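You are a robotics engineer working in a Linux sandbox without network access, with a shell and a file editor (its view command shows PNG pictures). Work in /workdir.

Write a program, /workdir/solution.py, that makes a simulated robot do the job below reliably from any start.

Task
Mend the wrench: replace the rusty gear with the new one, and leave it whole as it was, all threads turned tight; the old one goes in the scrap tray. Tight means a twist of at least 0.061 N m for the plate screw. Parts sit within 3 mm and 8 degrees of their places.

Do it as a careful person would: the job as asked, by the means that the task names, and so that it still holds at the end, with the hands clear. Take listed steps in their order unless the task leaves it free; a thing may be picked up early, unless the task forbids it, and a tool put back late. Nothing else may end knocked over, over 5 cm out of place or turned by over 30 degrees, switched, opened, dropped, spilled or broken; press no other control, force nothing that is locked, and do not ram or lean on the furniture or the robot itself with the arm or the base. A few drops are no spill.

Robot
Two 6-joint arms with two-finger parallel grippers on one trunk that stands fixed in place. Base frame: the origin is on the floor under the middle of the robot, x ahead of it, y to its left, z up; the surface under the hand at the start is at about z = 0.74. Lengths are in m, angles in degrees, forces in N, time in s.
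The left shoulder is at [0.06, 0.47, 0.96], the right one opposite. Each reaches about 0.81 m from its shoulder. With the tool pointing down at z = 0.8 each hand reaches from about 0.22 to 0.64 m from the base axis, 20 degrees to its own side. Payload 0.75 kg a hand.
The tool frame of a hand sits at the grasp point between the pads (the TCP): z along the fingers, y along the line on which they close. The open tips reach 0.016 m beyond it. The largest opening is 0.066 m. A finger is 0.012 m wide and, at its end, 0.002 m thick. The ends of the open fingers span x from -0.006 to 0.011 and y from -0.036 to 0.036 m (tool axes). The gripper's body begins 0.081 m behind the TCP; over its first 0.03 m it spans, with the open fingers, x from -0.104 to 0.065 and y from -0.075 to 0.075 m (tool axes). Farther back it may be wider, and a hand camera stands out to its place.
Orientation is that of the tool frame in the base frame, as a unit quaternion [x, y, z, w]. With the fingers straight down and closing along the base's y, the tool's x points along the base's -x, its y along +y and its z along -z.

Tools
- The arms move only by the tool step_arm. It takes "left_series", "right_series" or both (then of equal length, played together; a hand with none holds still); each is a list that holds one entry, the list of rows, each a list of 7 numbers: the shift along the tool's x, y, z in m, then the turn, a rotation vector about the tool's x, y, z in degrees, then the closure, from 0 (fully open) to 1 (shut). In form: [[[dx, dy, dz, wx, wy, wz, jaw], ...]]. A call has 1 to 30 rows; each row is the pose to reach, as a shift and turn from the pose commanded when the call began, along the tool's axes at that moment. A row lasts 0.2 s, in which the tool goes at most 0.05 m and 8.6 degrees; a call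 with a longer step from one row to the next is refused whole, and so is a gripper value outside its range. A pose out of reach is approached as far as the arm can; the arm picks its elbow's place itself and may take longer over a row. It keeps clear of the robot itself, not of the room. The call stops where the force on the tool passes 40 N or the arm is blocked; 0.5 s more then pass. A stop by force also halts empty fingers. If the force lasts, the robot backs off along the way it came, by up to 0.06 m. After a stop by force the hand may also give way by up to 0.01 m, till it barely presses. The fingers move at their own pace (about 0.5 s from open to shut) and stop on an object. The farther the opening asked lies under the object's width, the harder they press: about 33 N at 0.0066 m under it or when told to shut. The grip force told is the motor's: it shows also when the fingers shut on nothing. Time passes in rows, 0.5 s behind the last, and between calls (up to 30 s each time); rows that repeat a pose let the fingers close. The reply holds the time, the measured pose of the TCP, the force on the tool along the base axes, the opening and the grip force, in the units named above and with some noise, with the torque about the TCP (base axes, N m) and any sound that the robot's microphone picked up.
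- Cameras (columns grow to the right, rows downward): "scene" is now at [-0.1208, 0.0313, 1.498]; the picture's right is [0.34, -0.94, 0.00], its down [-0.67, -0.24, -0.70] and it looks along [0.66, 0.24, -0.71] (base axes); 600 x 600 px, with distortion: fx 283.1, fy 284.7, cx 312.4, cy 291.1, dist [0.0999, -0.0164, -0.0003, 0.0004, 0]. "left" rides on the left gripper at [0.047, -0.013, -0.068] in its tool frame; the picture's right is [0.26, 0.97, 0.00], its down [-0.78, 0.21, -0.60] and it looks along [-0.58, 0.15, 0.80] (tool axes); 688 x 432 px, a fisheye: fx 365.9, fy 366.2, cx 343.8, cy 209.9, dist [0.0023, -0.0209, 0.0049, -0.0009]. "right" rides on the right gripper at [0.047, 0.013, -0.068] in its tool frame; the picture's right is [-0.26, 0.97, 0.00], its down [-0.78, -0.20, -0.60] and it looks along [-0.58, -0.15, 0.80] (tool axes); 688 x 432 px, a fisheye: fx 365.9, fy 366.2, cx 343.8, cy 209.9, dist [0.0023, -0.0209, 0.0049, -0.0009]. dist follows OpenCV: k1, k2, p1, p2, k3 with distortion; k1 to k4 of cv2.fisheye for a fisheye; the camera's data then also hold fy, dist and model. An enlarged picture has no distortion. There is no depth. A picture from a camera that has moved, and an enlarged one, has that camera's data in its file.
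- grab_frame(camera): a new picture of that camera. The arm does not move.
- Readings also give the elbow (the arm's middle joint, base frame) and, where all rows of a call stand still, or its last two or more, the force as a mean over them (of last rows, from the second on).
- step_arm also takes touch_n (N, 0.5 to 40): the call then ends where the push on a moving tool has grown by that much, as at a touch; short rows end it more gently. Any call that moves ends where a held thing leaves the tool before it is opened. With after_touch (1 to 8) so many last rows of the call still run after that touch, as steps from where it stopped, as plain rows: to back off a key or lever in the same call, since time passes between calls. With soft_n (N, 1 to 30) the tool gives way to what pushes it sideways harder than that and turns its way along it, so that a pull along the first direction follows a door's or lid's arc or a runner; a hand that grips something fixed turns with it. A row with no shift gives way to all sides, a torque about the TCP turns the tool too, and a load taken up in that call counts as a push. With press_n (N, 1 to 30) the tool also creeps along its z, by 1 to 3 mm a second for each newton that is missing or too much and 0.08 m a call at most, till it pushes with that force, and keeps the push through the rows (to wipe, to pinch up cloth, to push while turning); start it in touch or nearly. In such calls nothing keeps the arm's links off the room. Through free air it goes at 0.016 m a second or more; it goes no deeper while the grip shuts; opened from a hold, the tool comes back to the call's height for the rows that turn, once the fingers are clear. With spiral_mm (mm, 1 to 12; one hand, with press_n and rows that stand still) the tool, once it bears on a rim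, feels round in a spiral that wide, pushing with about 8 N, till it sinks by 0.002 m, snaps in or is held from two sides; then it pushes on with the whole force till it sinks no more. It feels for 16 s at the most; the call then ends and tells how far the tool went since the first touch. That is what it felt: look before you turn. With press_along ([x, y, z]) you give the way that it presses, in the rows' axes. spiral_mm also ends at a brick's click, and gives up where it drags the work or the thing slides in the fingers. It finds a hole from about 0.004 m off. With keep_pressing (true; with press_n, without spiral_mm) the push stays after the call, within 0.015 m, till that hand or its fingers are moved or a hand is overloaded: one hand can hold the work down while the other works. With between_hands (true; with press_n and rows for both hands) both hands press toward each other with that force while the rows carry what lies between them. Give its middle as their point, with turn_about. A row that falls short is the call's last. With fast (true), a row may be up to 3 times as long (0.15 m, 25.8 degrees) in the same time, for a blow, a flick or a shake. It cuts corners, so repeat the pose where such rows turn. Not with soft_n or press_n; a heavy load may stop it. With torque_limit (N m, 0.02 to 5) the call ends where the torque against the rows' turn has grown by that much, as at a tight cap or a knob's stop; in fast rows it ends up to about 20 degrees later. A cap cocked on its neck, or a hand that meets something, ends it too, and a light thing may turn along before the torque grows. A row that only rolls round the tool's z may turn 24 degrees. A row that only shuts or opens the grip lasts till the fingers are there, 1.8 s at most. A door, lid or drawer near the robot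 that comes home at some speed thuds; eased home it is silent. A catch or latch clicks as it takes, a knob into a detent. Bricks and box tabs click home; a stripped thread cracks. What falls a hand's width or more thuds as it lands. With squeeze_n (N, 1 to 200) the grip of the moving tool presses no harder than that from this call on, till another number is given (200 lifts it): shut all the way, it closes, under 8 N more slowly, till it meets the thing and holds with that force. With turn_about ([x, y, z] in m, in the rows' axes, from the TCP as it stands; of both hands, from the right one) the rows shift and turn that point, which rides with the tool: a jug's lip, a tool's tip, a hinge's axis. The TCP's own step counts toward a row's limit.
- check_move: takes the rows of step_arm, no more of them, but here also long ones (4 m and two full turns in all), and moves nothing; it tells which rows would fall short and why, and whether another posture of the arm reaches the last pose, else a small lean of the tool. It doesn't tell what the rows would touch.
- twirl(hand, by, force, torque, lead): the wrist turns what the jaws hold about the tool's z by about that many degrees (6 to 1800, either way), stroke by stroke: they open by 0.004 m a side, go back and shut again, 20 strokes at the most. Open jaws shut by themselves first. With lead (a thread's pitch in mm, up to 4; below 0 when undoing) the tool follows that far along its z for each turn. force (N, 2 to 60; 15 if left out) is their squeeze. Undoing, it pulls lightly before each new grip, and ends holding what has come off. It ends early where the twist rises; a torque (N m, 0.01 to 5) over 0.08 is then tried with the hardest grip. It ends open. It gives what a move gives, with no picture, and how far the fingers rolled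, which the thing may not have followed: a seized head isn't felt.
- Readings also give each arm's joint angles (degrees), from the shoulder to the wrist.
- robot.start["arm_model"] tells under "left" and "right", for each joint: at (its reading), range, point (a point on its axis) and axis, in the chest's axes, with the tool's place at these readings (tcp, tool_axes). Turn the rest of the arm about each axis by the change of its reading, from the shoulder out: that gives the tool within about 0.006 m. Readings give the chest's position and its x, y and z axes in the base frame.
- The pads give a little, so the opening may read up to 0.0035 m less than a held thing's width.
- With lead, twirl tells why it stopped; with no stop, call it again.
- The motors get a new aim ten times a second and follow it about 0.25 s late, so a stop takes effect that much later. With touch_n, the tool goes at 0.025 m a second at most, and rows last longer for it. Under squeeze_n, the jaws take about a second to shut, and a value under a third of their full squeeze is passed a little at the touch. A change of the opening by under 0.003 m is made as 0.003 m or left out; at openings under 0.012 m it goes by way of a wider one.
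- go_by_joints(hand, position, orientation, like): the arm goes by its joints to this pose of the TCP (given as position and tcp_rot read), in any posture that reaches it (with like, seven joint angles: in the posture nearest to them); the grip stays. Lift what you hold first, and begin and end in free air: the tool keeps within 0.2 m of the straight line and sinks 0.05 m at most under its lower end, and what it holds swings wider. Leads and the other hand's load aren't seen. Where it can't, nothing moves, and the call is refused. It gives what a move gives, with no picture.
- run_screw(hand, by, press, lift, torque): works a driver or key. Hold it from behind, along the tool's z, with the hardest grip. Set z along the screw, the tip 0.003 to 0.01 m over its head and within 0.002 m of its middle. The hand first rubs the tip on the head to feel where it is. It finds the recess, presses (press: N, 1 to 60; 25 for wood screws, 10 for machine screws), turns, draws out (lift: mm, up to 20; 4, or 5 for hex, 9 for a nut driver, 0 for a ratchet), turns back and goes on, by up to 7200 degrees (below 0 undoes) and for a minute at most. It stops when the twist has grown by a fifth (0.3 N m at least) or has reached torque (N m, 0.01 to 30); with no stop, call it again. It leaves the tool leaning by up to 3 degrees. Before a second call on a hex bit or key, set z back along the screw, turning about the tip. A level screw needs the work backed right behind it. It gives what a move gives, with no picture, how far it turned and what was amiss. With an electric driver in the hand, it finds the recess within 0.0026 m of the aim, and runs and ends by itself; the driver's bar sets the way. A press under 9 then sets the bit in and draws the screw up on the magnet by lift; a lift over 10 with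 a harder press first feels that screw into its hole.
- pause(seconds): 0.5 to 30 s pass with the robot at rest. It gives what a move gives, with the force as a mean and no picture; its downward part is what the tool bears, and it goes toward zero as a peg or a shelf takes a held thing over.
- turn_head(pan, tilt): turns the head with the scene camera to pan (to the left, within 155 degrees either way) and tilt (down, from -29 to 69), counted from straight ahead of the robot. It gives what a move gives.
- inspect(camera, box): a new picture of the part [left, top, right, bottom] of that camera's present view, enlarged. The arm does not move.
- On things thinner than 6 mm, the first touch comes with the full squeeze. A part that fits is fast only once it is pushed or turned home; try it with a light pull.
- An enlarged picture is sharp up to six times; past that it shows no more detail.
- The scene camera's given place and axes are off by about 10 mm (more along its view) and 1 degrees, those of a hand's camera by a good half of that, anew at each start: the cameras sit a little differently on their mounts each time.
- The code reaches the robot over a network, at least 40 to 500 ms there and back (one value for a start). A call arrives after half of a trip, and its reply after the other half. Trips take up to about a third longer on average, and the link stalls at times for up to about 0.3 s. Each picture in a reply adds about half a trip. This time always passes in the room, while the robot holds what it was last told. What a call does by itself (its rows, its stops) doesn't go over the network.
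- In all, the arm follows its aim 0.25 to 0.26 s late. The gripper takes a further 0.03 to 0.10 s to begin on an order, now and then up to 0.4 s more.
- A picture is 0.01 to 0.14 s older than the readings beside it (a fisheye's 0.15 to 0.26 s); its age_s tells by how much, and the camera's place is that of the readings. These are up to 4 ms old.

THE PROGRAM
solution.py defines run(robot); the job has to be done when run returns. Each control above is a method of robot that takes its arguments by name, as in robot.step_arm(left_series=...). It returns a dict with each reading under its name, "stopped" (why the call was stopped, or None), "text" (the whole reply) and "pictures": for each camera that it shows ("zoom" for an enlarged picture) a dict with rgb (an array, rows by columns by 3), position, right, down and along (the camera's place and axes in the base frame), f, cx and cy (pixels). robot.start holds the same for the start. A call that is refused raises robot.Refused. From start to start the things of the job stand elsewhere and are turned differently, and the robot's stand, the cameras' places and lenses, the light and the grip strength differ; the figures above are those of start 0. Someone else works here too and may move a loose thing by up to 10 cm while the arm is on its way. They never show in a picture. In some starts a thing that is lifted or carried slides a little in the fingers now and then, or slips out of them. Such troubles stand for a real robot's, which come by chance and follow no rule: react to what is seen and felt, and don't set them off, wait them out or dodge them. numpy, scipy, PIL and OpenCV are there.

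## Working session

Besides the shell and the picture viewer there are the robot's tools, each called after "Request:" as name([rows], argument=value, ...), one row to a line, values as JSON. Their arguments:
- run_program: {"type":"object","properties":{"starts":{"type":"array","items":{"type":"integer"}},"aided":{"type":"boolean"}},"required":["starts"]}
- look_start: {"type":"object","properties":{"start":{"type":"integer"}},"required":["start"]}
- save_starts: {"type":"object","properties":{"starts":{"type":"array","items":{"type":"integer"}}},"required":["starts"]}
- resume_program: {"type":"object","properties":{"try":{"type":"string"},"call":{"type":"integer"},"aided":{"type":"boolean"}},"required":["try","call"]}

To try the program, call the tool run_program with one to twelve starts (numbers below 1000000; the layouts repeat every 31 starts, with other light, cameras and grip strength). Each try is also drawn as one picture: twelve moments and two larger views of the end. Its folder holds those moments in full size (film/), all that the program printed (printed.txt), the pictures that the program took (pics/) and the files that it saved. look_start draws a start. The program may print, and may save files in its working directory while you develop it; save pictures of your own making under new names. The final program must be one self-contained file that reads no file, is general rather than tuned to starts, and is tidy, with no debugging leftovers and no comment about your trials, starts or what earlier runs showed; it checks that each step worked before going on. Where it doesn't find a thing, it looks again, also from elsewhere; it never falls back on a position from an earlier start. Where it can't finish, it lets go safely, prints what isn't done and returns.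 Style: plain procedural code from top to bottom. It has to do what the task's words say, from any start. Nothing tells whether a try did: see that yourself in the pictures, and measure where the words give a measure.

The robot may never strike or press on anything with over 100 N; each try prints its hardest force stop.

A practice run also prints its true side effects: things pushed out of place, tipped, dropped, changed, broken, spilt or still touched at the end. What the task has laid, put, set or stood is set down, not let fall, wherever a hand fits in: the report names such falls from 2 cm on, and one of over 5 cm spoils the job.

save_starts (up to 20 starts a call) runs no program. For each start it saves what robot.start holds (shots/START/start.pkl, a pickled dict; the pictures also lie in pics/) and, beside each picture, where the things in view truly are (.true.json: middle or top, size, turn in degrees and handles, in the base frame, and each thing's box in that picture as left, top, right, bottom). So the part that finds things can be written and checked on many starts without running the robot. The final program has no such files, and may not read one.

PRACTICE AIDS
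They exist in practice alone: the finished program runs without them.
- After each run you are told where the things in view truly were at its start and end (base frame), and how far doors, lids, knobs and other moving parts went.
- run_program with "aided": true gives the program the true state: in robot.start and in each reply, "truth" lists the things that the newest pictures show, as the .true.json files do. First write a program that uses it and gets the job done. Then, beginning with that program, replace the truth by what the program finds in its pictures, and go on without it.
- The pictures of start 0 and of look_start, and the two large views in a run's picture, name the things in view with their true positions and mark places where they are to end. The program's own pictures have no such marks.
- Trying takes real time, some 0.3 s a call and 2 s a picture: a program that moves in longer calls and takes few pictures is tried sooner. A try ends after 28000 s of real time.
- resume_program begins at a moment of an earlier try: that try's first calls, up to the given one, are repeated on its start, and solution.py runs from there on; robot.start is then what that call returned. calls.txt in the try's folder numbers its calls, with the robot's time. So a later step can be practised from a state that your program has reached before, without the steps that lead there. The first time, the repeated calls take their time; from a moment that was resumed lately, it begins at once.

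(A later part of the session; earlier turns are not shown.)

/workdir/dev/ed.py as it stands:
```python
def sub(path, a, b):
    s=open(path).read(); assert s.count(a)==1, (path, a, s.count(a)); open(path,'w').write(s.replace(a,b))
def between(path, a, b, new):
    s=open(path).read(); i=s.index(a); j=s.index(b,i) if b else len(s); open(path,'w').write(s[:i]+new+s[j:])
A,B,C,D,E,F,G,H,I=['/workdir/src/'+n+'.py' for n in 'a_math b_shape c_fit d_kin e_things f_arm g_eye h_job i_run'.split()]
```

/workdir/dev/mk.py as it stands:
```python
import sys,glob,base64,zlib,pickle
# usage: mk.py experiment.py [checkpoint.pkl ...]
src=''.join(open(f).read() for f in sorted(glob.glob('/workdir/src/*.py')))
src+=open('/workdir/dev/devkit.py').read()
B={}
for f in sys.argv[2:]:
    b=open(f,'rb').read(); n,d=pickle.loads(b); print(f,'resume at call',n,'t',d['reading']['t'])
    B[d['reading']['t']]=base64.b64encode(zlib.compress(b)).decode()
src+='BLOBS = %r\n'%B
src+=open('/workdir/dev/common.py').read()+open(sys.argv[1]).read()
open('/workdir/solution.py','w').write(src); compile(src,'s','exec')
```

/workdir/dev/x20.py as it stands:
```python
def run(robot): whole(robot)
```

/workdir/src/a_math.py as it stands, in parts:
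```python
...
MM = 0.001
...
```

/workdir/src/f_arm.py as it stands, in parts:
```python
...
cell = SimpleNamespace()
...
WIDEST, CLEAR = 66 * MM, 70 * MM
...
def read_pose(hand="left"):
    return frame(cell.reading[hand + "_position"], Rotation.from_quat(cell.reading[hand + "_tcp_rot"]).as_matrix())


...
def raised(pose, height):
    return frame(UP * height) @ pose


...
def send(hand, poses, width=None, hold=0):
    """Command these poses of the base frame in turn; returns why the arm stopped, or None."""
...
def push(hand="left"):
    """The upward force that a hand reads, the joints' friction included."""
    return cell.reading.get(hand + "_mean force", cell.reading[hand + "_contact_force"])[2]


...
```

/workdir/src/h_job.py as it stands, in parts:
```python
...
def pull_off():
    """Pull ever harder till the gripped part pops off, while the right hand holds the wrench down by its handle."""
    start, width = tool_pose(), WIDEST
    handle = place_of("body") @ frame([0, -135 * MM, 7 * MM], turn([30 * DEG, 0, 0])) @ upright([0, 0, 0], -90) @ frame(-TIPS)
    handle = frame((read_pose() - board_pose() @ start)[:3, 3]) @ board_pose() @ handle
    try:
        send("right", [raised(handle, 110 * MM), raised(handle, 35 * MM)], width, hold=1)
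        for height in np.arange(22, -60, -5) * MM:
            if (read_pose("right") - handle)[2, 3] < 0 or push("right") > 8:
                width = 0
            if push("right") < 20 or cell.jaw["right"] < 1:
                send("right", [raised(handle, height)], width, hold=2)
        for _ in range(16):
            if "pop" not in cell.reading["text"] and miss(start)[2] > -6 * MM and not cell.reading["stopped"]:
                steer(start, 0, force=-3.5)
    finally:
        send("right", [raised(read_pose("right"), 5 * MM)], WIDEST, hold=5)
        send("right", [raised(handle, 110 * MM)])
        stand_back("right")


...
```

```bash
cd /workdir; grep -l "left the tool" runs/*/log.txt; for f in $(grep -l "left the tool" runs/0[23]*/log.txt); do echo == $f; grep -n -B7 "left the tool" $f | cut -c1-150 | grep -v "fit\| on " | tail -24; done | head -120
```

```text
runs/016_start3/log.txt
runs/021_start0/log.txt
runs/021_start6/log.txt
runs/023_start6/log.txt
runs/028_start3/log.txt
runs/030_start1/log.txt
runs/030_start2/log.txt
runs/030_start3/log.txt
== runs/021_start0/log.txt
179-[135] roll t 198.1 tool [ 11.27 -47.61  50.78  -0.21  -0.23 109.6 ] lag [ 0.01  0.02 -0.03 -0.11  0.09  0.52] F [0.1, -0.2, 0.6] T [-0.05, -0.04, 
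180-[136] steer miss [-0.1 -0.3 -1.1] t 199.4 tool [ 11.21 -47.52  50.77  -0.18  -0.24 109.8 ] lag [ 0.01  0.19 -0.14 -0.04  0.09  0.36] F [-4.92, 5.7
181-[137] steer miss [-0.1 -0.3 -1. ] t 200.7 tool [ 11.21 -47.52  50.68  -0.18  -0.24 109.8 ] lag [ 0.01  0.33 -0.23 -0.02  0.07  0.44] F [-4.22, 5.4
182-[138] steer miss [-0.2 -0.4 -1. ] t 202.0 tool [ 11.24 -47.46  50.71  -0.16  -0.25 110.  ] lag [ 0.01  0.47 -0.31  0.02  0.04  0.25] F [-6.86, 7.9
183-[139] steer miss [-0.6 -0.1 -0.4] t 203.3 tool [ 11.71 -47.75  50.12  -0.18  -0.27 110.  ] lag [ 0.03  0.47 -0.21  0.06  0.03  0.25] F [-9.71, 11.
184-[140] set_jaws t 204.4 tool [ 11.54 -48.04  50.02  -0.09  -0.16 110.3 ] lag [ 0.01  0.3   0.1   0.03 -0.25  0.01] F [-10.42, 12.27, 2.29] T [-0.05
185-[140] LIMIT 0.1
186:[141] step_arm STOP stopped in row 7 (left hand): the held thing left the tool; the commanded pose is now the measured one []
== runs/021_start6/log.txt
156-[119] roll t 185.7 tool [ 12.22 -47.78  48.34  -1.69  -1.89 113.3 ] lag [ 0.01 -0.12  0.08 -0.05  0.02 -0.11] F [10.0, -10.0, 0.6] T [0.11, 0.06, 
157-[120] steer miss [-1.6 -0.2 -2. ] t 187.1 tool [ 12.12 -47.47  51.72  -1.69  -1.9  113.7 ] lag [ 0.04 -1.28  0.02  0.16 -0.01 -0.52] F [8.9, -7.89
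158-[121] steer miss [-0.8  0.2 -2.2] t 188.5 tool [ 11.44 -47.81  51.89  -1.87  -1.72 113.7 ] lag [ 0.08  0.06 -0.19 -0.    0.08 -0.69] F [-2.15, 2.2
159-[122] steer miss [-0.8  0.2 -2.2] t 189.9 tool [ 11.44 -47.81  51.89  -1.87  -1.72 113.7 ] lag [ 0.11  0.28 -0.2   0.02 -0.02 -0.88] F [-5.14, 4.9
160-[123] steer miss [-1.2  0.4 -2.2] t 191.3 tool [ 11.74 -48.01  51.9   -1.93  -1.8  113.7 ] lag [ 0.14  0.49 -0.21  0.05  0.1  -0.92] F [-3.5, 3.95
161-[124] set_jaws t 192.5 tool [ 11.44 -48.29  51.81  -1.96  -1.82 113.7 ] lag [ 0.1   0.54 -0.32  0.04  0.2  -0.93] F [4.14, -3.35, 2.45] T [0.08, 0
162-[124] LIMIT 0.06
163:[125] step_arm STOP stopped in row 6 (left hand): the held thing left the tool; the commanded pose is now the measured one []
--
197-[151] roll t 238.5 tool [ 11.86 -44.25  49.18  -1.06  -1.41 112.3 ] lag [ 0.3  -0.02  0.95  0.09 -1.14 -0.24] F [-6.9, 7.8, 1.3] T [-0.01, -0.09, 
198-[152] steer miss [ 1.2 -0.5  1.5] t 239.9 tool [  9.63 -47.12  48.23  -1.68  -1.05 113.3 ] lag [ 0.27 -0.    0.73 -0.   -0.87 -0.48] F [-4.8, 5.82
199-[153] steer miss [-1.1  0.8 -2.7] t 241.3 tool [ 11.73 -48.38  52.38  -1.81  -1.64 113.3 ] lag [ 0.26 -1.65  1.55  0.12 -1.33 -0.56] F [-0.24, 1.3
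200-[154] steer miss [ 0.4 -0.3  1.4] t 242.7 tool [ 10.29 -47.41  48.27  -1.6   -1.45 113.4 ] lag [ 0.25  0.06  0.65  0.07 -0.27 -0.65] F [3.52, -2.0
201-[155] steer miss [-0.2  0.3 -1.5] t 244.1 tool [ 10.86 -47.97  51.18  -1.65  -1.52 113.5 ] lag [ 0.26 -1.68  1.3   0.02 -1.3  -0.63] F [-1.03, 1.1
202-[156] set_jaws t 245.3 tool [ 10.94 -48.3   51.2   -1.75  -1.88 113.3 ] lag [ 0.18 -1.31  0.55  0.22 -0.6  -0.6 ] F [8.27, -7.85, -1.16] T [0.08, 
203-[156] LIMIT 0.17
204:[157] step_arm STOP stopped in row 5 (left hand): the held thing left the tool; the commanded pose is now the measured one []
== runs/023_start6/log.txt
91-[72] roll t 116.1 tool [ -8.22 -53.45  56.49  -0.36  -0.57 152.1 ] lag [-0.02 -0.81  1.13  0.49 -0.6  -0.37] F [-1.9, 0.1, -0.3] T [-0.05, -0.1, 0.
92-[73] steer miss [-0.6  0.2 -3.2] t 117.6 tool [-12.16 -50.01  53.49   0.47   0.53 151.5 ] lag [ 0.02 -0.02  0.73  0.41 -0.11 -0.24] F [1.44, -1.39,
93-[74] steer miss [ 0.7 -0.7  1.9] t 119.0 tool [-13.35 -49.19  48.35   0.85   0.88 151.5 ] lag [ 0.01 -0.42  0.91  0.46 -0.67 -0.25] F [-10.96, 11.7
94-[75] steer miss [-0.5  0.   1.4] t 120.4 tool [-12.3  -49.86  48.87   0.67   0.61 151.4 ] lag [ 0.03 -1.95  1.21  0.48 -0.61 -0.22] F [11.4, -12.28
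95-[76] steer miss [-0.1 -0.3  1.4] t 121.9 tool [-12.63 -49.62  48.87   0.79   0.67 151.4 ] lag [ 0.02 -2.2   1.43  0.55 -0.67 -0.22] F [7.22, -6.72,
96-[77] steer miss [ 0.6 -1.1  1. ] t 123.3 tool [-13.29 -48.84  49.28   0.97   0.9  151.5 ] lag [ 0.04 -2.41  1.66  0.5  -1.03 -0.19] F [2.68, -2.75,
97-[78] relax t 124.3 tool [-11.25 -50.9   52.69   0.49   0.4  151.4 ] lag [-0.01 -1.    0.57  0.52 -0.54 -0.26] F [-6.0, 6.3, -1.5] T [-0.02, 0.07, -
98:[79] step_arm STOP stopped in row 4 (left hand): the held thing left the tool; the commanded pose is now the measured one []
99-[79] roll t 126.4 tool [ -10.61  -52.14   55.03    0.17    0.24 -151.3 ] lag [ 0.02  0.06 -0.13 -0.06  0.11  0.03] F [2.4, -4.4, 0.6] T [-0.03, 0.0
100:[79] << stroke stopped in row 4 (left hand): the held thing left the tool; the commanded pose is now the measured one
--
170-[140] roll t 264.6 tool [  9.78 -50.04  52.27  -1.98  -1.58 153.7 ] lag [-0.14 -0.15  0.23 -0.21  0.03  0.1 ] F [8.6, -8.0, 0.1] T [0.11, 0.02, 0.
171-[141] steer miss [-0.9  1.1 -1.4] t 265.9 tool [ 11.41 -50.25  51.63  -2.08  -2.06 153.  ] lag [-0.14  0.32  0.07 -0.23  0.25  0.38] F [0.29, -0.6
172-[142] steer miss [-0.1 -0.   1.8] t 267.4 tool [ 10.61 -49.16  48.5   -1.87  -1.91 153.  ] lag [-0.14  0.45 -0.55 -0.2   0.6   0.42] F [6.0, -6.65
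173-[143] steer miss [-1.7  1.9 -3.8] t 268.8 tool [ 12.1  -50.87  54.04  -2.45  -2.46 153.  ] lag [-0.16 -0.74 -0.66 -0.19  0.64  0.45] F [10.81, -11
174-[144] steer miss [ 0.9 -0.9 -3.2] t 270.2 tool [  9.62 -48.34  53.46  -1.77  -1.73 153.1 ] lag [-0.15  0.66 -0.8  -0.25 -0.04  0.51] F [-7.05, 6.7
175-[145] steer miss [-0.3  0.5 -2.2] t 271.6 tool [ 10.83 -49.67  52.51  -1.89  -1.88 153.  ] lag [-0.16  0.31  0.1  -0.21 -0.44  0.58] F [-12.43, 12
176-[146] relax t 272.7 tool [  9.55 -48.26  52.58  -1.51  -1.48 153.  ] lag [ 0.01 -0.37  0.24 -0.24 -0.37  0.41] F [-6.8, 5.0, -0.3] T [-0.05, -0.02
177:[147] step_arm STOP stopped in row 16 (left hand): the held thing left the tool; the commanded pose is now the measured one []
178-[147] roll t 277.4 tool [  9.82 -50.78  54.8   -1.91  -1.86 112.9 ] lag [-0.02 -0.05  0.09  0.05 -0.06 -0.  ] F [-2.9, 2.6, 0.6] T [-0.11, -0.09, 
179:[147] << stroke stopped in row 16 (left hand): the held thing left the tool; the commanded pose is now the measured one
== runs/028_start3/log.txt
3616-[2156] steer miss [-10.3 -11.7  -7.3] t 3265.9 tool [  22.14  -39.44   57.01   -2.43    2.42 -138.8 ] lag [ 0.    0.05 -0.09  0.    0.08  0.06] F
3617-[2157] step_arm  None ['hardest press of base, trunk or arm so far: 68 N']
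3618-[2157] steer miss [-10.1 -11.6  -7.4] t 3267.4 tool [  21.97  -39.49   57.03   -2.6     2.62 -138.6 ] lag [ 1.18  0.15 -0.25  0.99 -0.31  0.2 ] F
3619-[2158] step_arm  None ['hardest press of base, trunk or arm so far: 68 N']
3620-[2158] steer miss [-10.  -11.6  -7.4] t 3268.8 tool [  21.97  -39.49   57.03   -2.63    2.65 -138.6 ] lag [ 2.32  0.25 -0.39  1.37 -0.42  0.18] F
3621-[2159] step_arm  None ['hardest press of base, trunk or arm so far: 68 N']
3622-[2159] steer miss [-10.2 -11.5  -7.4] t 3270.4 tool [  22.09  -39.62   57.02   -2.58    2.7  -138.6 ] lag [ 3.46  0.97 -0.27  1.72 -1.01  0.18] F
3623:[2160] step_arm STOP stopped in row 5 (left hand): the held thing left the tool; the commanded pose is now the measured one ['hardest press of ba
3624-[2160] roll t 3272.2 tool [ 22.17 -34.5   60.12  -1.73   3.19 -89.  ] lag [-0.02 -0.    0.01  0.05 -0.01 -0.03] F [-2.1, 2.3, 0.2] T [-0.04, 0.11
3625-[2161] step_arm  None ['hardest press of base, trunk or arm so far: 68 N']
3626-[2161] set_jaws t 3273.9 tool [ 21.65 -33.56  60.02  -1.52   3.42 -90.  ] lag [ 0.02 -0.02  0.02  0.04 -0.31  1.06] F [-4.15, 4.35, -0.03] T [-0.
3627:[2161] << stroke (False, 'stopped in row 5 (left hand): the held thing left the tool; the commanded pose is now the measured one')
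--
4142-[2408] steer miss [ -0.1   3.  -27.1] t 3696.7 tool [  10.92  -54.23   76.83   -2.04   -1.39 -140.3 ] lag [-0.88  4.98 -4.7  -1.26  2.32  2.02] F
4143-[2409] step_arm  None ['hardest press of base, trunk or arm so far: 68 N']
4144-[2409] steer miss [ -0.4   3.4 -27. ] t 3698.1 tool [  11.22  -54.65   76.64   -2.11   -1.39 -139.9 ] lag [-0.89  5.12 -5.03 -1.43  2.32  1.84] F
4146-[2410] steer miss [ -1.1   4.4 -25.6] t 3699.5 tool [  11.87  -55.55   75.25   -2.31   -1.48 -139.8 ] lag [ 0.01 -0.02  0.04 -0.03 -0.05  0.04] F
4147-[2411] step_arm  None ['hardest press of base, trunk or arm so far: 68 N']
4148-[2411] steer miss [ -1.3   4.1 -26. ] t 3700.9 tool [  12.06  -55.34   75.73   -2.17   -1.59 -139.7 ] lag [-0.05  1.81 -0.23 -0.32  0.62  0.37] F
4149:[2412] step_arm STOP stopped in row 3 (left hand): the held thing left the tool; the commanded pose is now the measured one ['hardest press of ba
== runs/030_start1/log.txt
57-[49] steer miss [-0.6 -0.7 -0.5] t 64.7 tool [  0.84 -26.64  51.24   0.23   0.1   89.7 ] lag [ 0.24 -2.37 -0.79  1.   -0.52 -0.03] F [-3.62, 5.98, 
58-[50] steer miss [-0.6 -0.7 -0.5] t 66.0 tool [  0.84 -26.64  51.24   0.23   0.1   89.7 ] lag [ 0.28 -2.74 -1.01  1.04 -0.55  0.01] F [-1.58, 4.36, 
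59-[51] steer miss [-0.6 -0.7 -0.6] t 67.3 tool [  0.85 -26.64  51.33   0.23   0.1   89.7 ] lag [ 0.32 -3.1  -1.24  1.09 -0.59  0.06] F [-1.56, 3.66, 
60-[52] steer miss [-0.7 -0.7 -0.7] t 68.6 tool [  0.95 -26.64  51.43   0.18   0.14  89.8 ] lag [ 0.39 -3.46 -1.46  1.07 -0.62  0.06] F [-3.93, 6.97, 
61-[53] step_arm  None ['heard: pop']
62-[53] steer miss [ -9.6  14.8 -29.8] t 70.4 tool [  9.14 -40.92  80.42  -3.41  -2.15  89.8 ] lag [ 0.33 -1.52 -0.01  0.82 -0.38  0.01] F [0.3, 0.71,
63-[54] right [  -5.37 -145.01   90.58   29.26    0.85  -90.1 ] [-0.2, 0.1, -0.3] [46.3, 28.8, 0.0, 97.6, 35.1, 37.5, 110.8]
64:[54] step_arm STOP stopped in row 4 (right hand): the held thing left the tool; the commanded pose is now the measured one []
== runs/030_start2/log.txt
65-[56] steer miss [ -9.5   9.6 -27.8] t 74.3 tool [  9.56 -35.9   75.92  -2.66  -2.25  89.8 ] lag [ 0.19 -2.02  1.14 -0.04 -0.63 -0.06] F [3.91, -3.2
66-[57] right [  -8.06 -150.02   96.7    29.11    1.41  -90.1 ] [-6.1, -5.9, 0.0] [37.9, 40.7, 0.0, 73.9, 30.7, 52.1, 110.8]
67:[57] step_arm STOP stopped in row 4 (right hand): the held thing left the tool; the commanded pose is now the measured one []
--
397-[323] steer miss [-1.2  0.6 -5.7] t 547.8 tool [ -13.16  -51.56   55.38   -0.06    0.14 -135.7 ] lag [ 0.6  -0.59  2.15  0.07 -1.04 -0.03] F [-4.0
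398-[323] << stroke (False, None)
399-[323] >> stroke near screw -255 
400-[324] roll t 549.1 tool [ -13.04  -51.69   55.38   -0.01    0.25 -135.6 ] lag [ 0.62 -0.79  2.53  0.02 -1.33  0.19] F [-8.6, 8.9, 10.8] T [-0.08, 
401-[324] << stroke (False, None)
402-[324] >> stroke near screw -255 
403-[325] roll t 550.4 tool [ -14.03  -50.37   48.2     0.33    0.53 -135.6 ] lag [ 0.63 -1.25  2.06  0.04 -0.83  0.37] F [-1.6, 2.8, 7.5] T [0.02, -0
404:[326] step_arm STOP stopped in row 13 (left hand): the held thing left the tool; the commanded pose is now the measured one []
405-[326] roll t 554.3 tool [-19.11 -57.08  48.2   -0.04   0.49 117.7 ] lag [ 0.01 -0.01  0.01 -0.02  0.    0.02] F [7.0, -6.6, 1.5] T [0.17, 0.02, 0.
406-[327] set_jaws t 555.4 tool [-24.25 -62.14  48.33  -0.45   0.74 117.3 ] lag [-0.54  0.03 -0.03 -0.5   0.16  0.  ] F [1.33, -4.07, 0.62] T [-0.13, 
407:[327] << stroke (False, 'stopped in row 13 (left hand): the held thing left the tool; the commanded pose is now the measured one')
--
676-[546] steer miss [ 0.7 -0.7  1.2] t 926.5 tool [ -0.3   -2.15  58.84   1.02   0.37 -88.  ] lag [ 0.08  0.32 -0.15 -0.06 -0.36 -0.02] F [-9.51, 9.3
677-[547] steer miss [-0.2  0.5  3.5] t 927.9 tool [  0.47  -3.31  56.48   0.59   0.01 -88.  ] lag [ 0.01  0.17 -0.34 -0.    0.44 -0.14] F [3.66, -3.0
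678-[548] set_jaws t 929.0 tool [  0.27  -3.49  57.48   0.58   0.01 -88.  ] lag [-0.02  0.27 -0.33 -0.01  0.35 -0.16] F [1.59, -0.86, 0.54] T [-0.04, 
679-[548] >> draw_off rusty gear False 
680-[549] steer miss [ 0.3 -0.3 19.4] t 930.3 tool [  0.04  -3.32  60.09   0.67   0.1  -88.  ] lag [-0.02 -1.66 -0.15 -0.1   0.24  0.06] F [6.37, -5.8
681-[550] steer miss [ 1.  -1.  15.5] t 931.6 tool [ -0.46  -2.72  64.01   0.81   0.34 -88.1 ] lag [ 0.   -2.21  0.08 -0.17 -0.1   0.15] F [3.22, -3.1
682-[551] steer miss [-0.   0.2  6.5] t 932.9 tool [  0.23  -3.5   72.96   0.4   -0.08 -88.  ] lag [ 0.01 -2.1   0.05 -0.15  0.06  0.13] F [11.54, -10
683:[552] step_arm STOP stopped in row 3 (left hand): the held thing left the tool; the commanded pose is now the measured one []
== runs/030_start3/log.txt
579-[465] steer miss [-0.3 -0.2  0.4] t 814.1 tool [-78.24 144.4   29.03  -0.25   1.35 -90.  ] lag [ 0.18  0.19  0.11  0.5   0.2  -0.33] F [-1.11, 1.9
580-[466] set_jaws t 815.9 tool [-78.28 144.41  29.02  -0.24   1.39 -90.  ] lag [ 0.19  0.17  0.13  0.47  0.16 -0.31] F [-1.0, 1.9, 2.42] T [0.0, -0.1
581-[466] >> draw_off plate True 
582-[467] steer miss [ 0.1  0.5 -3. ] t 817.4 tool [-78.36 143.95  36.98  -0.44   1.34 -89.9 ] lag [ 0.2  -1.12  0.14  0.25  0.01 -0.29] F [4.2, -3.01
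583-[467] << draw_off True
584-[467] >> seat plate 
585-[468] glide miss [-2.   1.7 -3.5] t 819.3 tool [-76.56 142.35  98.78  -0.77   0.97 -90.2 ] lag [ 0.2  -1.01 -0.55  0.18  0.26  0.39] F [0.7, -0.6,
586:[469] step_arm STOP stopped in row 5 (left hand): the held thing left the tool; the commanded pose is now the measured one []
```

```bash
cd /workdir; grep -n -A32 ">> pull_off" runs/030_start0/log.txt | cut -c1-190; grep -n -A32 ">> pull_off" runs/031_start4/log.txt | cut -c1-170 | head -40
```

```text
39:[31] >> pull_off 
40-[32] right [  -4.12 -146.36   67.68   30.82   -0.25  -89.7 ] [0.6, 1.2, 2.7] [41.5, 37.5, 0.0, 86.9, 36.6, 40.0, 105.4]
41-[33] right [  -4.73 -146.56   59.68   30.82   -0.25  -89.7 ] [1.31, 1.25, 3.42] [41.5, 38.4, 0.0, 87.2, 37.5, 39.1, 104.2]
42-[34] right [  -5.04 -147.05   51.28   30.56   -0.05  -89.9 ] [-1.11, -0.84, 3.19] [41.5, 39.3, 0.0, 87.2, 38.0, 38.6, 103.6]
43-[35] right [  -5.04 -147.06   44.48   30.56   -0.05  -89.9 ] [-2.25, -1.68, 3.34] [41.5, 40.1, 0.0, 87.2, 38.5, 38.0, 102.9]
44-[36] right [  -4.83 -146.56   39.48   30.74   -0.22  -89.9 ] [-0.75, -0.14, 3.39] [41.5, 40.7, 0.0, 87.2, 39.2, 37.4, 102.1]
45-[37] right [  -4.23 -146.17   35.18   30.76   -0.25  -90.  ] [-3.84, -3.78, 6.14] [41.5, 41.3, 0.0, 87.2, 39.9, 36.8, 101.4]
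46-[38] right [  -4.22 -145.37   34.58   31.17   -0.3   -89.9 ] [-5.36, -6.28, 11.76] [41.5, 41.4, 0.0, 87.2, 40.6, 36.6, 100.7]
47-[39] right [  -3.91 -144.37   33.68   31.43   -0.35  -89.8 ] [-7.76, -9.57, 17.15] [41.5, 41.6, 0.0, 87.2, 41.3, 36.4, 100.0]
48-[40] right [  -3.79 -142.37   30.58   31.74   -0.35  -89.8 ] [-9.75, -10.87, 19.39] [41.6, 42.2, 0.0, 86.9, 41.7, 36.1, 99.6]
49-[41] right [  -3.86 -140.17   23.68   31.84   -0.5   -89.4 ] [-8.58, -8.94, 19.09] [41.8, 43.1, 0.0, 86.6, 42.5, 35.3, 98.6]
50-[42] right [  -3.65 -138.97   18.38   31.92   -0.72  -89.3 ] [-6.7, -5.86, 15.77] [41.9, 43.9, 0.0, 86.5, 43.2, 34.6, 97.8]
51-[43] right [  -3.45 -138.98   15.58   31.94   -0.7   -89.2 ] [-8.12, -7.36, 19.43] [41.9, 44.3, 0.0, 86.3, 43.5, 34.5, 97.5]
52-[44] right [  -3.15 -138.78   15.38   32.1    -0.65  -89.1 ] [-14.99, -16.1, 28.88] [41.9, 44.4, 0.0, 86.3, 43.9, 34.5, 96.9]
53-[45] steer miss [-0.6 -0.3 -0.4] t 59.6 tool [  0.92 -27.12  49.05  -0.04   0.28  90.  ] lag [-0.08 -0.64  0.57  0.3  -0.59 -0.14] F [-3.41, 3.05, 0.0] T [0.16, 0.08, 0.09] w 0.0126 33.3
54-[46] steer miss [-0.3 -0.3 -0.5] t 61.0 tool [  0.72 -27.12  49.15  -0.04   0.34  90.  ] lag [-0.03 -0.99  0.33  0.26 -0.59 -0.18] F [-3.83, 3.97, -2.56] T [0.15, -0.01, 0.02] w 0.0126 32
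55-[47] steer miss [-0.6 -0.7 -0.6] t 62.3 tool [  1.02 -26.8   49.27   0.11   0.33  90.  ] lag [ 0.03 -1.4   0.22  0.37 -0.77 -0.2 ] F [-10.47, 11.18, -7.1] T [0.1, -0.01, 0.04] w 0.0126 32
56-[48] step_arm  None ['heard: pop']
57-[48] steer miss [-1.3  0.1 -2.5] t 63.6 tool [  1.66 -27.57  51.19  -0.07   0.15  89.9 ] lag [ 0.07 -1.63  0.11  0.44 -0.7  -0.22] F [-0.98, 2.4, -4.01] T [0.13, 0.11, 0.04] w 0.0126 33.0
58-[49] right [ -15.49 -151.14   17.28   27.7     2.23  -91.7 ] [1.1, -3.3, 6.0] [42.1, 43.1, 0.0, 86.7, 36.9, 38.9, 105.4]
59-[49] step_arm STOP stopped in row 4 (right hand): the force on the tool passed its limit at 40 N (the readings are from after the stop); the commanded pose is now the measured one []
60-[50] right [ -33.61 -187.03   26.29   24.62    4.09  -81.8 ] [-6.9, -10.0, 3.8] [40.6, 37.6, 0.0, 94.6, 34.6, 39.9, 96.2]
61-[50] step_arm STOP stopped in row 3 (right hand): the force on the tool passed its limit at 40 N (the readings are from after the stop); the commanded pose is now the measured one []
62-[51] steer miss [28.1 33.7  1.4] t 67.6 tool [-27.77 -60.54  57.26  -2.05   0.01  88.8 ] lag [-4.34 -1.65  0.53 -2.13  0.54  0.1 ] F [3.88, -10.71, -0.18] T [-0.11, 0.11, -0.08] w 0.0126 
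63-[52] steer miss [27.9 31.4  1.2] t 68.9 tool [-27.74 -58.53  57.42  -1.14  -0.42  90.1 ] lag [-4.81 -1.81  0.14 -2.31  0.53 -0.16] F [-2.12, -4.1, -1.98] T [-0.28, 0.01, 0.01] w 0.0126 33
64-[53] steer miss [27.9 29.8  1.3] t 70.2 tool [-27.75 -57.09  57.39  -0.72  -0.37  89.9 ] lag [-5.18 -2.03 -0.13 -3.12  0.71  0.14] F [-5.97, -2.69, -4.94] T [-0.38, 0.0, 0.14] w 0.0126 32
65-[54] steer miss [16.8 20.6 -2.3] t 71.5 tool [-16.9  -48.1   61.06   0.34  -1.24  91.1 ] lag [-4.6  -2.11  0.07 -1.84  0.28 -0.4 ] F [-3.0, -5.33, -4.11] T [-0.02, 0.02, -0.04] w 0.0126 3
66-[54] << draw_off True
67-[54] >> park lever 
68-[54] >> set_down lever  
69-[55] glide miss [-1.2 -4.7 10.1] t 73.0 tool [-15.61 -43.62  76.54   1.09  -0.88  91.4 ] lag [-4.26 -2.51 -0.73 -1.58  1.15 -0.52] F [-0.3, -4.2, -6.0] T [-0.18, -0.17, 0.1] w 0.0126 32.6
70-[56] glide miss [12.6  2.7  8.7] t 77.0 tool [-10.46  96.63  77.64   0.58   1.35  -0.9 ] lag [-3.49 -2.17 -0.2  -1.63  0.41 -0.1 ] F [6.8, -6.7, -3.9] T [0.0, -0.1, 0.08] w 0.0126 33.5
71-[57] glide miss [6.3 2.4 7.3] t 78.5 tool [-4.3  97.   44.33  0.42  0.84 -0.2 ] lag [-3.55 -0.81 -0.17 -1.9   0.27  0.51] F [0.5, -0.7, 3.6] T [0.03, 0.13, -0.09] w 0.0126 32.7
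44:[42] >> pull_off 
45-[43] right [   4.55 -133.53   61.87   30.44   -0.24  -90.1 ] [1.8, 1.6, 3.7] [38.0, 44.5, 0.0, 74.5, 33.4, 45.7, 108.2]
46-[44] right [   4.65 -133.52   47.87   30.44   -0.24  -90.1 ] [2.35, 1.2, 3.02] [38.0, 46.0, 0.0, 74.7, 34.3, 44.3, 107.0]
47-[45] right [   4.06 -134.23   41.47   30.36   -0.22  -90.3 ] [1.48, 0.52, 3.06] [38.0, 46.5, 0.0, 75.0, 34.7, 43.7, 106.5]
48-[46] right [   3.46 -134.34   36.27   30.26   -0.12  -90.2 ] [-1.96, -1.85, 2.81] [38.0, 47.1, 0.0, 75.0, 35.0, 43.3, 106.1]
49-[47] right [   3.76 -134.23   31.37   30.34   -0.19  -90.2 ] [-0.37, -0.42, 3.06] [38.0, 47.6, 0.0, 75.0, 35.4, 42.8, 105.5]
50-[48] right [   3.66 -134.14   26.27   30.44   -0.14  -90.3 ] [-1.13, -1.03, 2.81] [38.0, 48.2, 0.0, 75.0, 35.8, 42.4, 105.1]
51-[49] right [   3.46 -134.24   21.27   30.44   -0.14  -90.3 ] [-0.76, -0.99, 3.0] [38.0, 48.7, 0.0, 75.0, 36.1, 41.9, 104.6]
52-[50] right [   3.76 -133.93   18.87   30.51   -0.22  -90.3 ] [-5.15, -4.99, 6.41] [38.0, 49.0, 0.0, 75.0, 36.4, 41.6, 104.3]
53-[51] right [   5.16 -134.12   18.47   30.67   -0.32  -90.  ] [-5.98, -7.79, 11.52] [37.8, 49.2, 0.0, 74.8, 36.6, 41.6, 103.9]
54-[52] right [   5.36 -133.91   18.27   30.85   -0.34  -90.1 ] [-6.44, -9.36, 16.86] [37.8, 49.3, 0.0, 74.8, 36.9, 41.5, 103.6]
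55-[53] right [   5.56 -133.81   18.17   31.01   -0.29  -90.  ] [-14.89, -17.56, 23.79] [37.7, 49.3, 0.0, 74.8, 37.3, 41.5, 103.2]
56-[54] steer miss [-0.8 -0.5  0.1] t 68.5 tool [  0.5  -25.55  48.62   0.26   0.33  89.7 ] lag [-0.19 -0.81  0.91  0.06 -0.57 -0.11] F [-2.78, 2.48, -0.37] T [0.12, -0.0
57-[55] steer miss [-1.1  0.2  0.4] t 69.8 tool [  0.72 -26.18  48.34   0.01   0.28  89.7 ] lag [-0.13 -1.13  0.54  0.01 -0.26 -0.15] F [8.53, -8.45, -1.34] T [0.16, 0.13
58-[56] steer miss [-1.1  0.2  0.2] t 71.1 tool [  0.73 -26.19  48.55   0.03   0.3   89.7 ] lag [-0.08 -1.5   0.35  0.04 -0.36 -0.2 ] F [6.12, -5.9, -3.61] T [0.09, 0.15,
59-[57] steer miss [-1.  -0.2 -0.2] t 72.3 tool [  0.7  -25.88  48.94   0.13   0.39  89.8 ] lag [-0.02 -1.89  0.25  0.06 -0.48 -0.23] F [-5.49, 6.71, -10.52] T [0.05, -0.
60-[58] step_arm  None ['heard: pop']
61-[58] steer miss [-2.2  0.8 -4.6] t 73.6 tool [  1.9  -26.76  53.26  -0.09   0.27  89.7 ] lag [ 0.08 -2.16  0.68  0.04 -0.84 -0.14] F [1.29, -0.87, -5.0] T [0.14, 0.02,
62-[59] right [   1.21 -129.57   19.07   31.44    0.34  -89.8 ] [-2.7, -0.8, -1.8] [38.2, 49.3, 0.0, 74.7, 37.8, 41.7, 103.0]
63-[59] step_arm STOP stopped in row 2 (right hand): the force on the tool passed its limit at 40 N (the readings are from after the stop); the commanded pose is now the 
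64-[60] right [  -3.1  -137.83  117.27   29.25    0.62  -90.5 ] [-0.9, 0.0, -5.5] [38.2, 38.5, 0.0, 73.7, 29.3, 52.6, 114.3]
65-[61] right [-188.53 -501.06  246.44    0.92   -0.57    0.  ] [5.0, 2.4, 2.3] [13.5, -26.3, 0.0, 127.1, 0.7, 78.5, 14.0]
66-[62] steer miss [-0.3 -1.8  4.1] t 80.1 tool [  0.14 -24.36  54.62   0.57   0.86  89.6 ] lag [ 0.18 -2.76  0.88  0.13 -0.55 -0.08] F [8.64, -8.29, -2.85] T [0.07, 0.03
67-[63] steer miss [-0.3 -1.8  4.1] t 81.4 tool [  0.16 -24.34  54.64   0.51   0.82  89.6 ] lag [ 0.27 -3.28  0.74  0.21 -0.31 -0.09] F [10.41, -9.82, -5.67] T [-0.21, -0
68-[64] steer miss [ 1.7 -2.  -1.3] t 82.6 tool [ -1.78 -24.13  60.03   0.63   1.26  89.6 ] lag [ 0.31 -3.47  0.96  0.04 -1.37 -0.09] F [3.59, -3.48, -4.16] T [-0.01, -0.
69-[64] << draw_off True
70-[65] glide miss [ 3.1 -3.7  6.1] t 84.1 tool [ -4.67 -20.71  80.59   1.41   2.05  89.5 ] lag [ 0.35 -2.84 -0.63  0.04 -0.17  0.04] F [0.3, -0.6, -4.4] T [-0.1, -0.08, 
71-[66] glide miss [ 0.9 -1.1  3.8] t 85.7 tool [-33.12 -62.32  82.86   0.67   1.42  89.6 ] lag [ 0.4  -2.04  1.2   0.06 -1.33  0.33] F [-11.7, 14.9, 1.1] T [-0.08, -0.1,
72-[67] SLIP lever (-70, -80) 200
73-[68] glide miss [ 1.3 -2.2  1.9] t 88.4 tool [-118.53  -91.01   84.06    2.45    2.4    89.7 ] lag [ 0.27 -3.34  0.27 -0.02 -0.44  0.34] F [0.0, -0.3, -5.5] T [-0.11, 
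74-[69] glide miss [ 0.5 -0.5 -1.7] t 91.9 tool [-90.36 -79.48 171.69   0.01   0.44  -0.  ] lag [-0.23 -2.67  0.96 -0.01 -0.99 -0.42] F [3.1, -7.2, 1.2] T [0.14, -0.01, 0
75-[70] LANDED lever (-70, -80) 200 -> [-67. -84.   0.] tilt 0 yaw -89.0
76-[70] >> take lever 
```

```bash
cd /workdir; ls runs/030_start0 | grep -v "^fit_\|^pic_" | head -30; sed -n 30,55p runs/030_start0/calls.txt | cut -c1-250; for s in 030_start1 030_start2 030_start3 030_start4 030_start5 031_start0 031_start7 031_start8; do echo == $s; grep -A40 ">> pull_off" runs/$s/log.txt | grep " right \[\|pop\|STOP" | cut -c1-100 | tail -12; done
```

```text
calls.txt
cp_lever.pkl
cp_survey.pkl
film
film.png
log.txt
pics
printed.txt
rec.pkl
solution.py
30 37.4 s step_arm
31 38.5 s step_arm
32 42.2 s step_arm
33 43.5 s step_arm
34 44.8 s step_arm
35 46.1 s step_arm
36 47.4 s step_arm
37 48.7 s step_arm
38 50.0 s step_arm
39 51.3 s step_arm
40 52.6 s step_arm
41 53.9 s step_arm
42 55.7 s step_arm
43 57.0 s step_arm
44 58.3 s step_arm
45 59.6 s step_arm
46 61.0 s step_arm
47 62.3 s step_arm
48 63.6 s step_arm
49 65.0 s step_arm
50 66.3 s step_arm
51 67.6 s step_arm
52 68.9 s step_arm
53 70.2 s step_arm
54 71.5 s step_arm
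55 73.0 s step_arm
== 030_start1
[35] right [   2.34 -142.43   58.78   30.59   -0.46  -90.  ] [1.15, 0.89, 3.24] [45.9, 33.0, 0.0, 97
[36] right [   2.64 -142.33   52.78   30.59   -0.46  -90.  ] [1.32, 1.06, 3.32] [45.9, 33.8, 0.0, 98
[37] right [   2.54 -142.33   46.58   30.59   -0.46  -90.  ] [1.3, 1.21, 3.01] [45.9, 34.6, 0.0, 98.
[38] right [   2.34 -142.43   41.08   30.59   -0.31  -90.1 ] [1.19, 0.95, 3.25] [45.9, 35.3, 0.0, 98
[39] right [   2.04 -142.23   36.28   30.59   -0.31  -90.1 ] [-2.14, -3.0, 6.37] [45.9, 35.9, 0.0, 9
[40] right [   1.44 -140.03   35.88   31.18   -0.19  -89.9 ] [-5.21, -7.27, 14.25] [46.0, 36.1, 0.0,
[41] right [   1.05 -138.73   35.28   31.51   -0.21  -90.  ] [-9.22, -11.77, 20.85] [46.0, 36.3, 0.0
[42] right [   0.35 -136.13   34.68   32.     -0.09  -89.6 ] [-12.17, -15.31, 27.11] [46.2, 36.5, 0.
[53] step_arm  None ['heard: pop']
[54] right [  -5.37 -145.01   90.58   29.26    0.85  -90.1 ] [-0.2, 0.1, -0.3] [46.3, 28.8, 0.0, 97.
[54] step_arm STOP stopped in row 4 (right hand): the held thing left the tool; the commanded pose i
[55] right [ -96.07 -505.97  247.36    1.15   -0.24   -0.5 ] [4.3, 2.1, 2.4] [13.5, -26.3, 0.0, 127.
== 030_start2
[40] right [  -0.13 -145.77   53.8    30.6    -0.2   -90.  ] [2.21, 1.25, 3.09] [37.7, 45.3, 0.0, 74
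[41] right [  -0.53 -145.97   47.4    30.6    -0.15  -89.9 ] [1.87, 1.51, 3.14] [37.7, 45.9, 0.0, 74
[42] right [  -0.94 -146.26   41.4    30.6    -0.2   -90.  ] [1.81, 1.62, 3.03] [37.7, 46.5, 0.0, 75
[43] right [  -1.94 -146.65   33.7    30.52    0.02  -90.1 ] [-2.5, -1.85, 4.06] [37.7, 47.3, 0.0, 7
[44] right [  -2.03 -145.65   33.1    30.76   -0.    -89.9 ] [-7.02, -6.61, 10.6] [37.7, 47.4, 0.0, 
[45] right [  -1.72 -144.75   32.6    31.19    0.12  -89.7 ] [-10.05, -11.35, 17.42] [37.7, 47.6, 0.
[46] right [  -1.51 -143.36   32.2    31.62    0.05  -89.7 ] [-10.55, -11.19, 20.94] [37.7, 47.8, 0.
[47] right [  -1.09 -140.06   28.8    32.03   -0.1   -89.4 ] [-15.72, -14.45, 22.61] [37.9, 48.4, 0.
[56] step_arm  None ['heard: pop']
[57] right [  -8.06 -150.02   96.7    29.11    1.41  -90.1 ] [-6.1, -5.9, 0.0] [37.9, 40.7, 0.0, 73.
[57] step_arm STOP stopped in row 4 (right hand): the held thing left the tool; the commanded pose i
[58] right [-196.09 -508.18  245.43    1.49   -0.82   -0.9 ] [5.2, 1.9, 2.2] [12.8, -25.9, 0.0, 127.
== 030_start3
[34] right [  -2.79 -143.33   63.98   30.46   -0.5   -89.8 ] [0.7, 0.1, 3.4] [41.3, 37.6, 0.0, 87.1,
[35] right [  -2.3  -142.73   55.78   30.48   -0.52  -89.9 ] [0.43, 0.05, 3.46] [41.3, 38.6, 0.0, 87
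[36] right [  -2.1  -142.54   49.68   30.46   -0.5   -89.8 ] [0.99, 0.93, 3.22] [41.3, 39.3, 0.0, 87
[37] right [  -2.   -142.34   44.78   30.56   -0.6   -89.8 ] [2.34, 1.23, 3.14] [41.3, 39.9, 0.0, 87
[38] right [  -2.1  -142.34   38.88   30.64   -0.67  -89.8 ] [1.28, 0.74, 3.72] [41.4, 40.6, 0.0, 87
[39] right [  -1.99 -140.94   38.58   31.07   -0.6   -89.8 ] [-2.35, -4.28, 11.29] [41.4, 40.7, 0.0,
[40] right [  -2.09 -139.84   38.08   31.41   -0.57  -89.8 ] [-5.49, -7.74, 17.0] [41.4, 40.9, 0.0, 
[41] right [  -2.18 -138.64   37.58   31.82   -0.62  -89.6 ] [-11.2, -13.78, 24.02] [41.4, 41.0, 0.0
[48] step_arm  None ['heard: pop']
[49] right [  -9.87 -145.26  113.68   29.49    0.82  -90.4 ] [-0.5, -0.8, -5.2] [41.6, 32.3, 0.0, 85
[50] right [-152.79 -505.4   243.63    1.23   -0.21   -0.8 ] [5.3, 3.1, 2.3] [12.9, -26.1, 0.0, 127.
== 030_start4
[37] right [   4.84 -132.11   37.24   31.     -0.53  -90.2 ] [-2.65, -3.33, 8.32] [38.0, 47.1, 0.0, 
[38] right [   5.03 -131.01   36.24   31.36   -0.38  -89.6 ] [-4.56, -6.11, 14.15] [38.0, 47.3, 0.0,
[39] right [   5.31 -129.91   35.74   31.85   -0.4   -89.7 ] [-10.39, -11.56, 20.11] [38.0, 47.5, 0.
[40] right [   5.29 -127.51   32.14   31.95   -0.4   -90.  ] [-9.93, -10.85, 21.31] [38.1, 48.2, 0.0
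[41] right [   5.26 -125.21   25.64   32.01   -0.7   -89.6 ] [-7.27, -6.68, 18.87] [38.4, 48.9, 0.0,
[42] right [   5.15 -124.31   17.64   32.04   -0.92  -89.2 ] [-5.2, -4.27, 16.42] [38.5, 49.9, 0.0, 
[43] right [   5.35 -124.31   17.54   32.29   -0.82  -89.1 ] [-11.45, -10.91, 22.74] [38.4, 49.9, 0.
[52] step_arm  None ['heard: pop']
[53] right [ -10.09 -138.08   19.24   27.6     2.97  -91.5 ] [2.0, -1.5, 7.4] [38.5, 48.7, 0.0, 74.5
[53] step_arm STOP stopped in row 4 (right hand): the force on the tool passed its limit at 40 N (th
[54] right [ -49.37 -202.82   19.53   21.94    7.93  -79.6 ] [-16.5, -17.4, 11.1] [35.9, 40.5, 0.0, 
[54] step_arm STOP stopped in row 4 (right hand): the force on the tool passed its limit at 40 N (th
== 030_start5
[32] right [   4.37 -148.42   70.87   30.71   -0.54  -89.8 ] [1.9, 1.8, 3.3] [41.2, 36.8, 0.0, 88.7,
[33] right [   4.47 -148.32   63.37   30.86   -0.54  -89.8 ] [1.67, 1.13, 3.32] [41.2, 37.6, 0.0, 88
[34] right [   4.47 -148.92   56.77   30.86   -0.54  -89.8 ] [1.67, 0.99, 3.55] [41.2, 38.3, 0.0, 89
[35] right [   4.58 -148.32   51.37   30.76   -0.54  -90.1 ] [1.24, 0.37, 3.05] [41.2, 39.0, 0.0, 89
[36] right [   4.68 -148.61   44.57   30.76   -0.49  -89.9 ] [1.14, 0.36, 3.53] [41.2, 39.8, 0.0, 89
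[37] right [   4.38 -148.41   39.07   30.76   -0.49  -89.9 ] [1.43, 0.87, 3.03] [41.2, 40.5, 0.0, 89
[38] right [   4.79 -147.31   38.77   31.19   -0.57  -89.9 ] [-4.06, -5.41, 10.07] [41.2, 40.6, 0.0,
[39] right [   4.99 -146.41   38.67   31.61   -0.67  -90.  ] [-7.9, -9.94, 18.1] [41.1, 40.7, 0.0, 8
[40] right [   5.8  -145.22   38.57   32.02   -0.72  -89.9 ] [-10.97, -13.25, 23.39] [41.1, 40.8, 0.
[46] step_arm  None ['heard: pop']
[47] right [  -2.47 -151.91  122.57   29.51    0.99  -90.2 ] [-1.5, -0.6, -5.5] [41.4, 31.1, 0.0, 87
[48] right [-141.29 -507.9   250.49    1.16   -0.04   -0.6 ] [5.2, 1.6, 3.1] [12.8, -25.8, 0.0, 126.
== 031_start0
[43] right [  -2.11 -146.47   35.34   30.47   -0.34  -90.  ] [0.48, -0.19, 3.36] [41.4, 41.6, 0.0, 8
[44] right [  -1.61 -146.07   32.24   30.75   -0.61  -90.2 ] [1.72, 1.26, 3.43] [41.4, 42.0, 0.0, 86
[45] right [  -2.41 -145.86   27.64   30.57   -0.59  -90.1 ] [1.75, 0.84, 2.74] [41.5, 42.5, 0.0, 86
[46] right [  -3.02 -146.16   21.54   30.47   -0.34  -90.  ] [1.42, 0.05, 3.08] [41.5, 43.2, 0.0, 86
[47] right [  -3.92 -146.15   20.44   30.42   -0.24  -90.  ] [-2.86, -4.72, 9.03] [41.5, 43.3, 0.0, 
[48] right [  -3.62 -146.05   20.04   30.83   -0.04  -89.5 ] [-7.32, -9.88, 16.26] [41.3, 43.5, 0.0,
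[49] right [  -3.71 -145.75   19.04   31.32    0.08  -89.7 ] [-10.56, -13.59, 21.5] [41.3, 43.6, 0.0
[54] step_arm  None ['heard: pop']
[55] right [  -7.57 -142.2    17.64   31.24    0.51  -89.6 ] [-1.1, -1.9, 0.2] [41.8, 43.9, 0.0, 86.
[55] step_arm STOP stopped in row 1 (right hand): the force on the tool passed its limit at 42 N (th
[56] right [  -6.15 -152.9   120.04   29.07    0.46  -90.5 ] [-0.5, 0.9, -4.9] [41.3, 32.1, 0.0, 85.
[57] right [-157.49 -513.41  246.7     1.     -0.79   -1.4 ] [4.7, 1.9, 1.7] [12.6, -27.1, 0.0, 127.
== 031_start7
[44] right [   1.69 -130.24   30.14   30.78   -0.35  -90.2 ] [1.31, 1.41, 2.88] [37.9, 48.4, 0.0, 73
[45] right [   1.48 -130.35   24.64   30.6    -0.37  -90.3 ] [0.38, -0.17, 3.6] [37.9, 49.1, 0.0, 73
[46] right [   0.97 -130.86   18.55   30.6    -0.18  -90.1 ] [-0.7, -0.4, 3.37] [37.9, 49.7, 0.0, 73
[47] right [   0.77 -130.77   13.95   30.6    -0.22  -90.3 ] [-0.53, -0.34, 3.29] [37.9, 50.2, 0.0, 
[48] right [  -6.66 -127.72    9.95   30.36    0.9   -89.5 ] [-6.1, -5.73, 9.23] [38.5, 50.6, 0.0, 7
[49] right [  -6.46 -127.52    9.85   30.42    0.94  -89.  ] [-9.39, -9.78, 14.67] [38.4, 50.6, 0.0,
[50] right [  -6.36 -127.32    9.15   30.67    0.89  -88.9 ] [-9.96, -11.1, 18.47] [38.4, 50.7, 0.0,
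[51] right [  -6.17 -127.12    9.05   30.95    1.02  -88.8 ] [-16.57, -17.29, 24.43] [38.3, 50.8, 0.
[58] step_arm  None ['heard: pop']
[59] right [  -0.74 -130.98    9.45   31.37    1.08  -90.1 ] [7.47, 3.99, -2.41] [37.5, 51.1, 0.0, 7
[60] right [  -3.15 -133.68  111.46   29.6     1.16  -90.7 ] [0.5, 0.6, -4.6] [37.8, 40.5, 0.0, 70.9
[61] right [-195.21 -500.06  245.38    1.2     0.1     0.2 ] [5.5, 2.1, 1.8] [12.7, -25.7, 0.0, 126.
== 031_start8
[42] right [  -0.45 -139.39   35.33   30.55   -0.47  -90.3 ] [1.38, 0.59, 3.38] [45.9, 36.7, 0.0, 96
[43] right [  -0.95 -139.99   28.53   30.48   -0.4   -90.3 ] [0.55, -0.15, 3.55] [45.9, 37.5, 0.0, 9
[44] right [  -0.66 -140.1    24.33   30.38   -0.35  -90.4 ] [-0.25, -1.58, 3.51] [45.9, 38.1, 0.0, 
[45] right [  -1.36 -140.4    18.74   30.4    -0.32  -90.3 ] [0.06, -1.04, 3.61] [45.9, 38.8, 0.0, 9
[46] right [ -10.95 -135.87   15.94   30.3     0.87  -89.2 ] [-8.16, -8.22, 10.24] [46.8, 39.1, 0.0,
[47] right [ -10.85 -135.67   15.84   30.47    0.94  -88.9 ] [-11.11, -13.16, 18.68] [46.8, 39.1, 0.
[48] right [ -11.25 -134.57   12.94   30.7     1.07  -88.8 ] [-10.37, -11.98, 19.24] [46.8, 39.6, 0.
[49] right [ -11.25 -133.27    9.84   30.96    1.12  -88.9 ] [-11.97, -14.37, 22.51] [46.9, 40.1, 0.
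[58] step_arm  None ['heard: pop']
[59] right [ -16.04 -130.16   12.44   30.87    1.59  -88.7 ] [-2.47, -1.76, -0.53] [47.4, 39.9, 0.0,
[60] right [  -9.87 -140.61  120.64   29.2     1.06  -90.1 ] [-0.5, 0.3, -4.1] [46.6, 26.6, 0.0, 94.
[61] right [-102.85 -508.07  247.13    1.     -0.07   -0.4 ] [5.7, 3.3, 2.8] [13.2, -26.2, 0.0, 127.
```

```bash
cd /workdir; cat > /tmp/e.py <<'EOF'
exec(open('/workdir/dev/ed.py').read())
sub(H,'''np.arange(22, -60, -5) * MM:''','''np.arange(22, -60, -4) * MM:''')
sub(H,'''push("right") < 20 or''','''push("right") < 17 or''')
sub(H,'''        send("right", [raised(read_pose("right"), 5 * MM)], WIDEST, hold=5)
''','''        pressing, resting = ((pose - handle)[2, 3] for pose in (cell.command["right"], read_pose("right")))
        send("right", [raised(handle, height) for height in np.linspace(pressing, resting + 2 * MM, 6)], hold=1)
        send("right", [cell.command["right"]], WIDEST, hold=3)
''')
EOF
python3 /tmp/e.py; python3 dev/mk.py dev/x20.py
```

```text
(no output)
```

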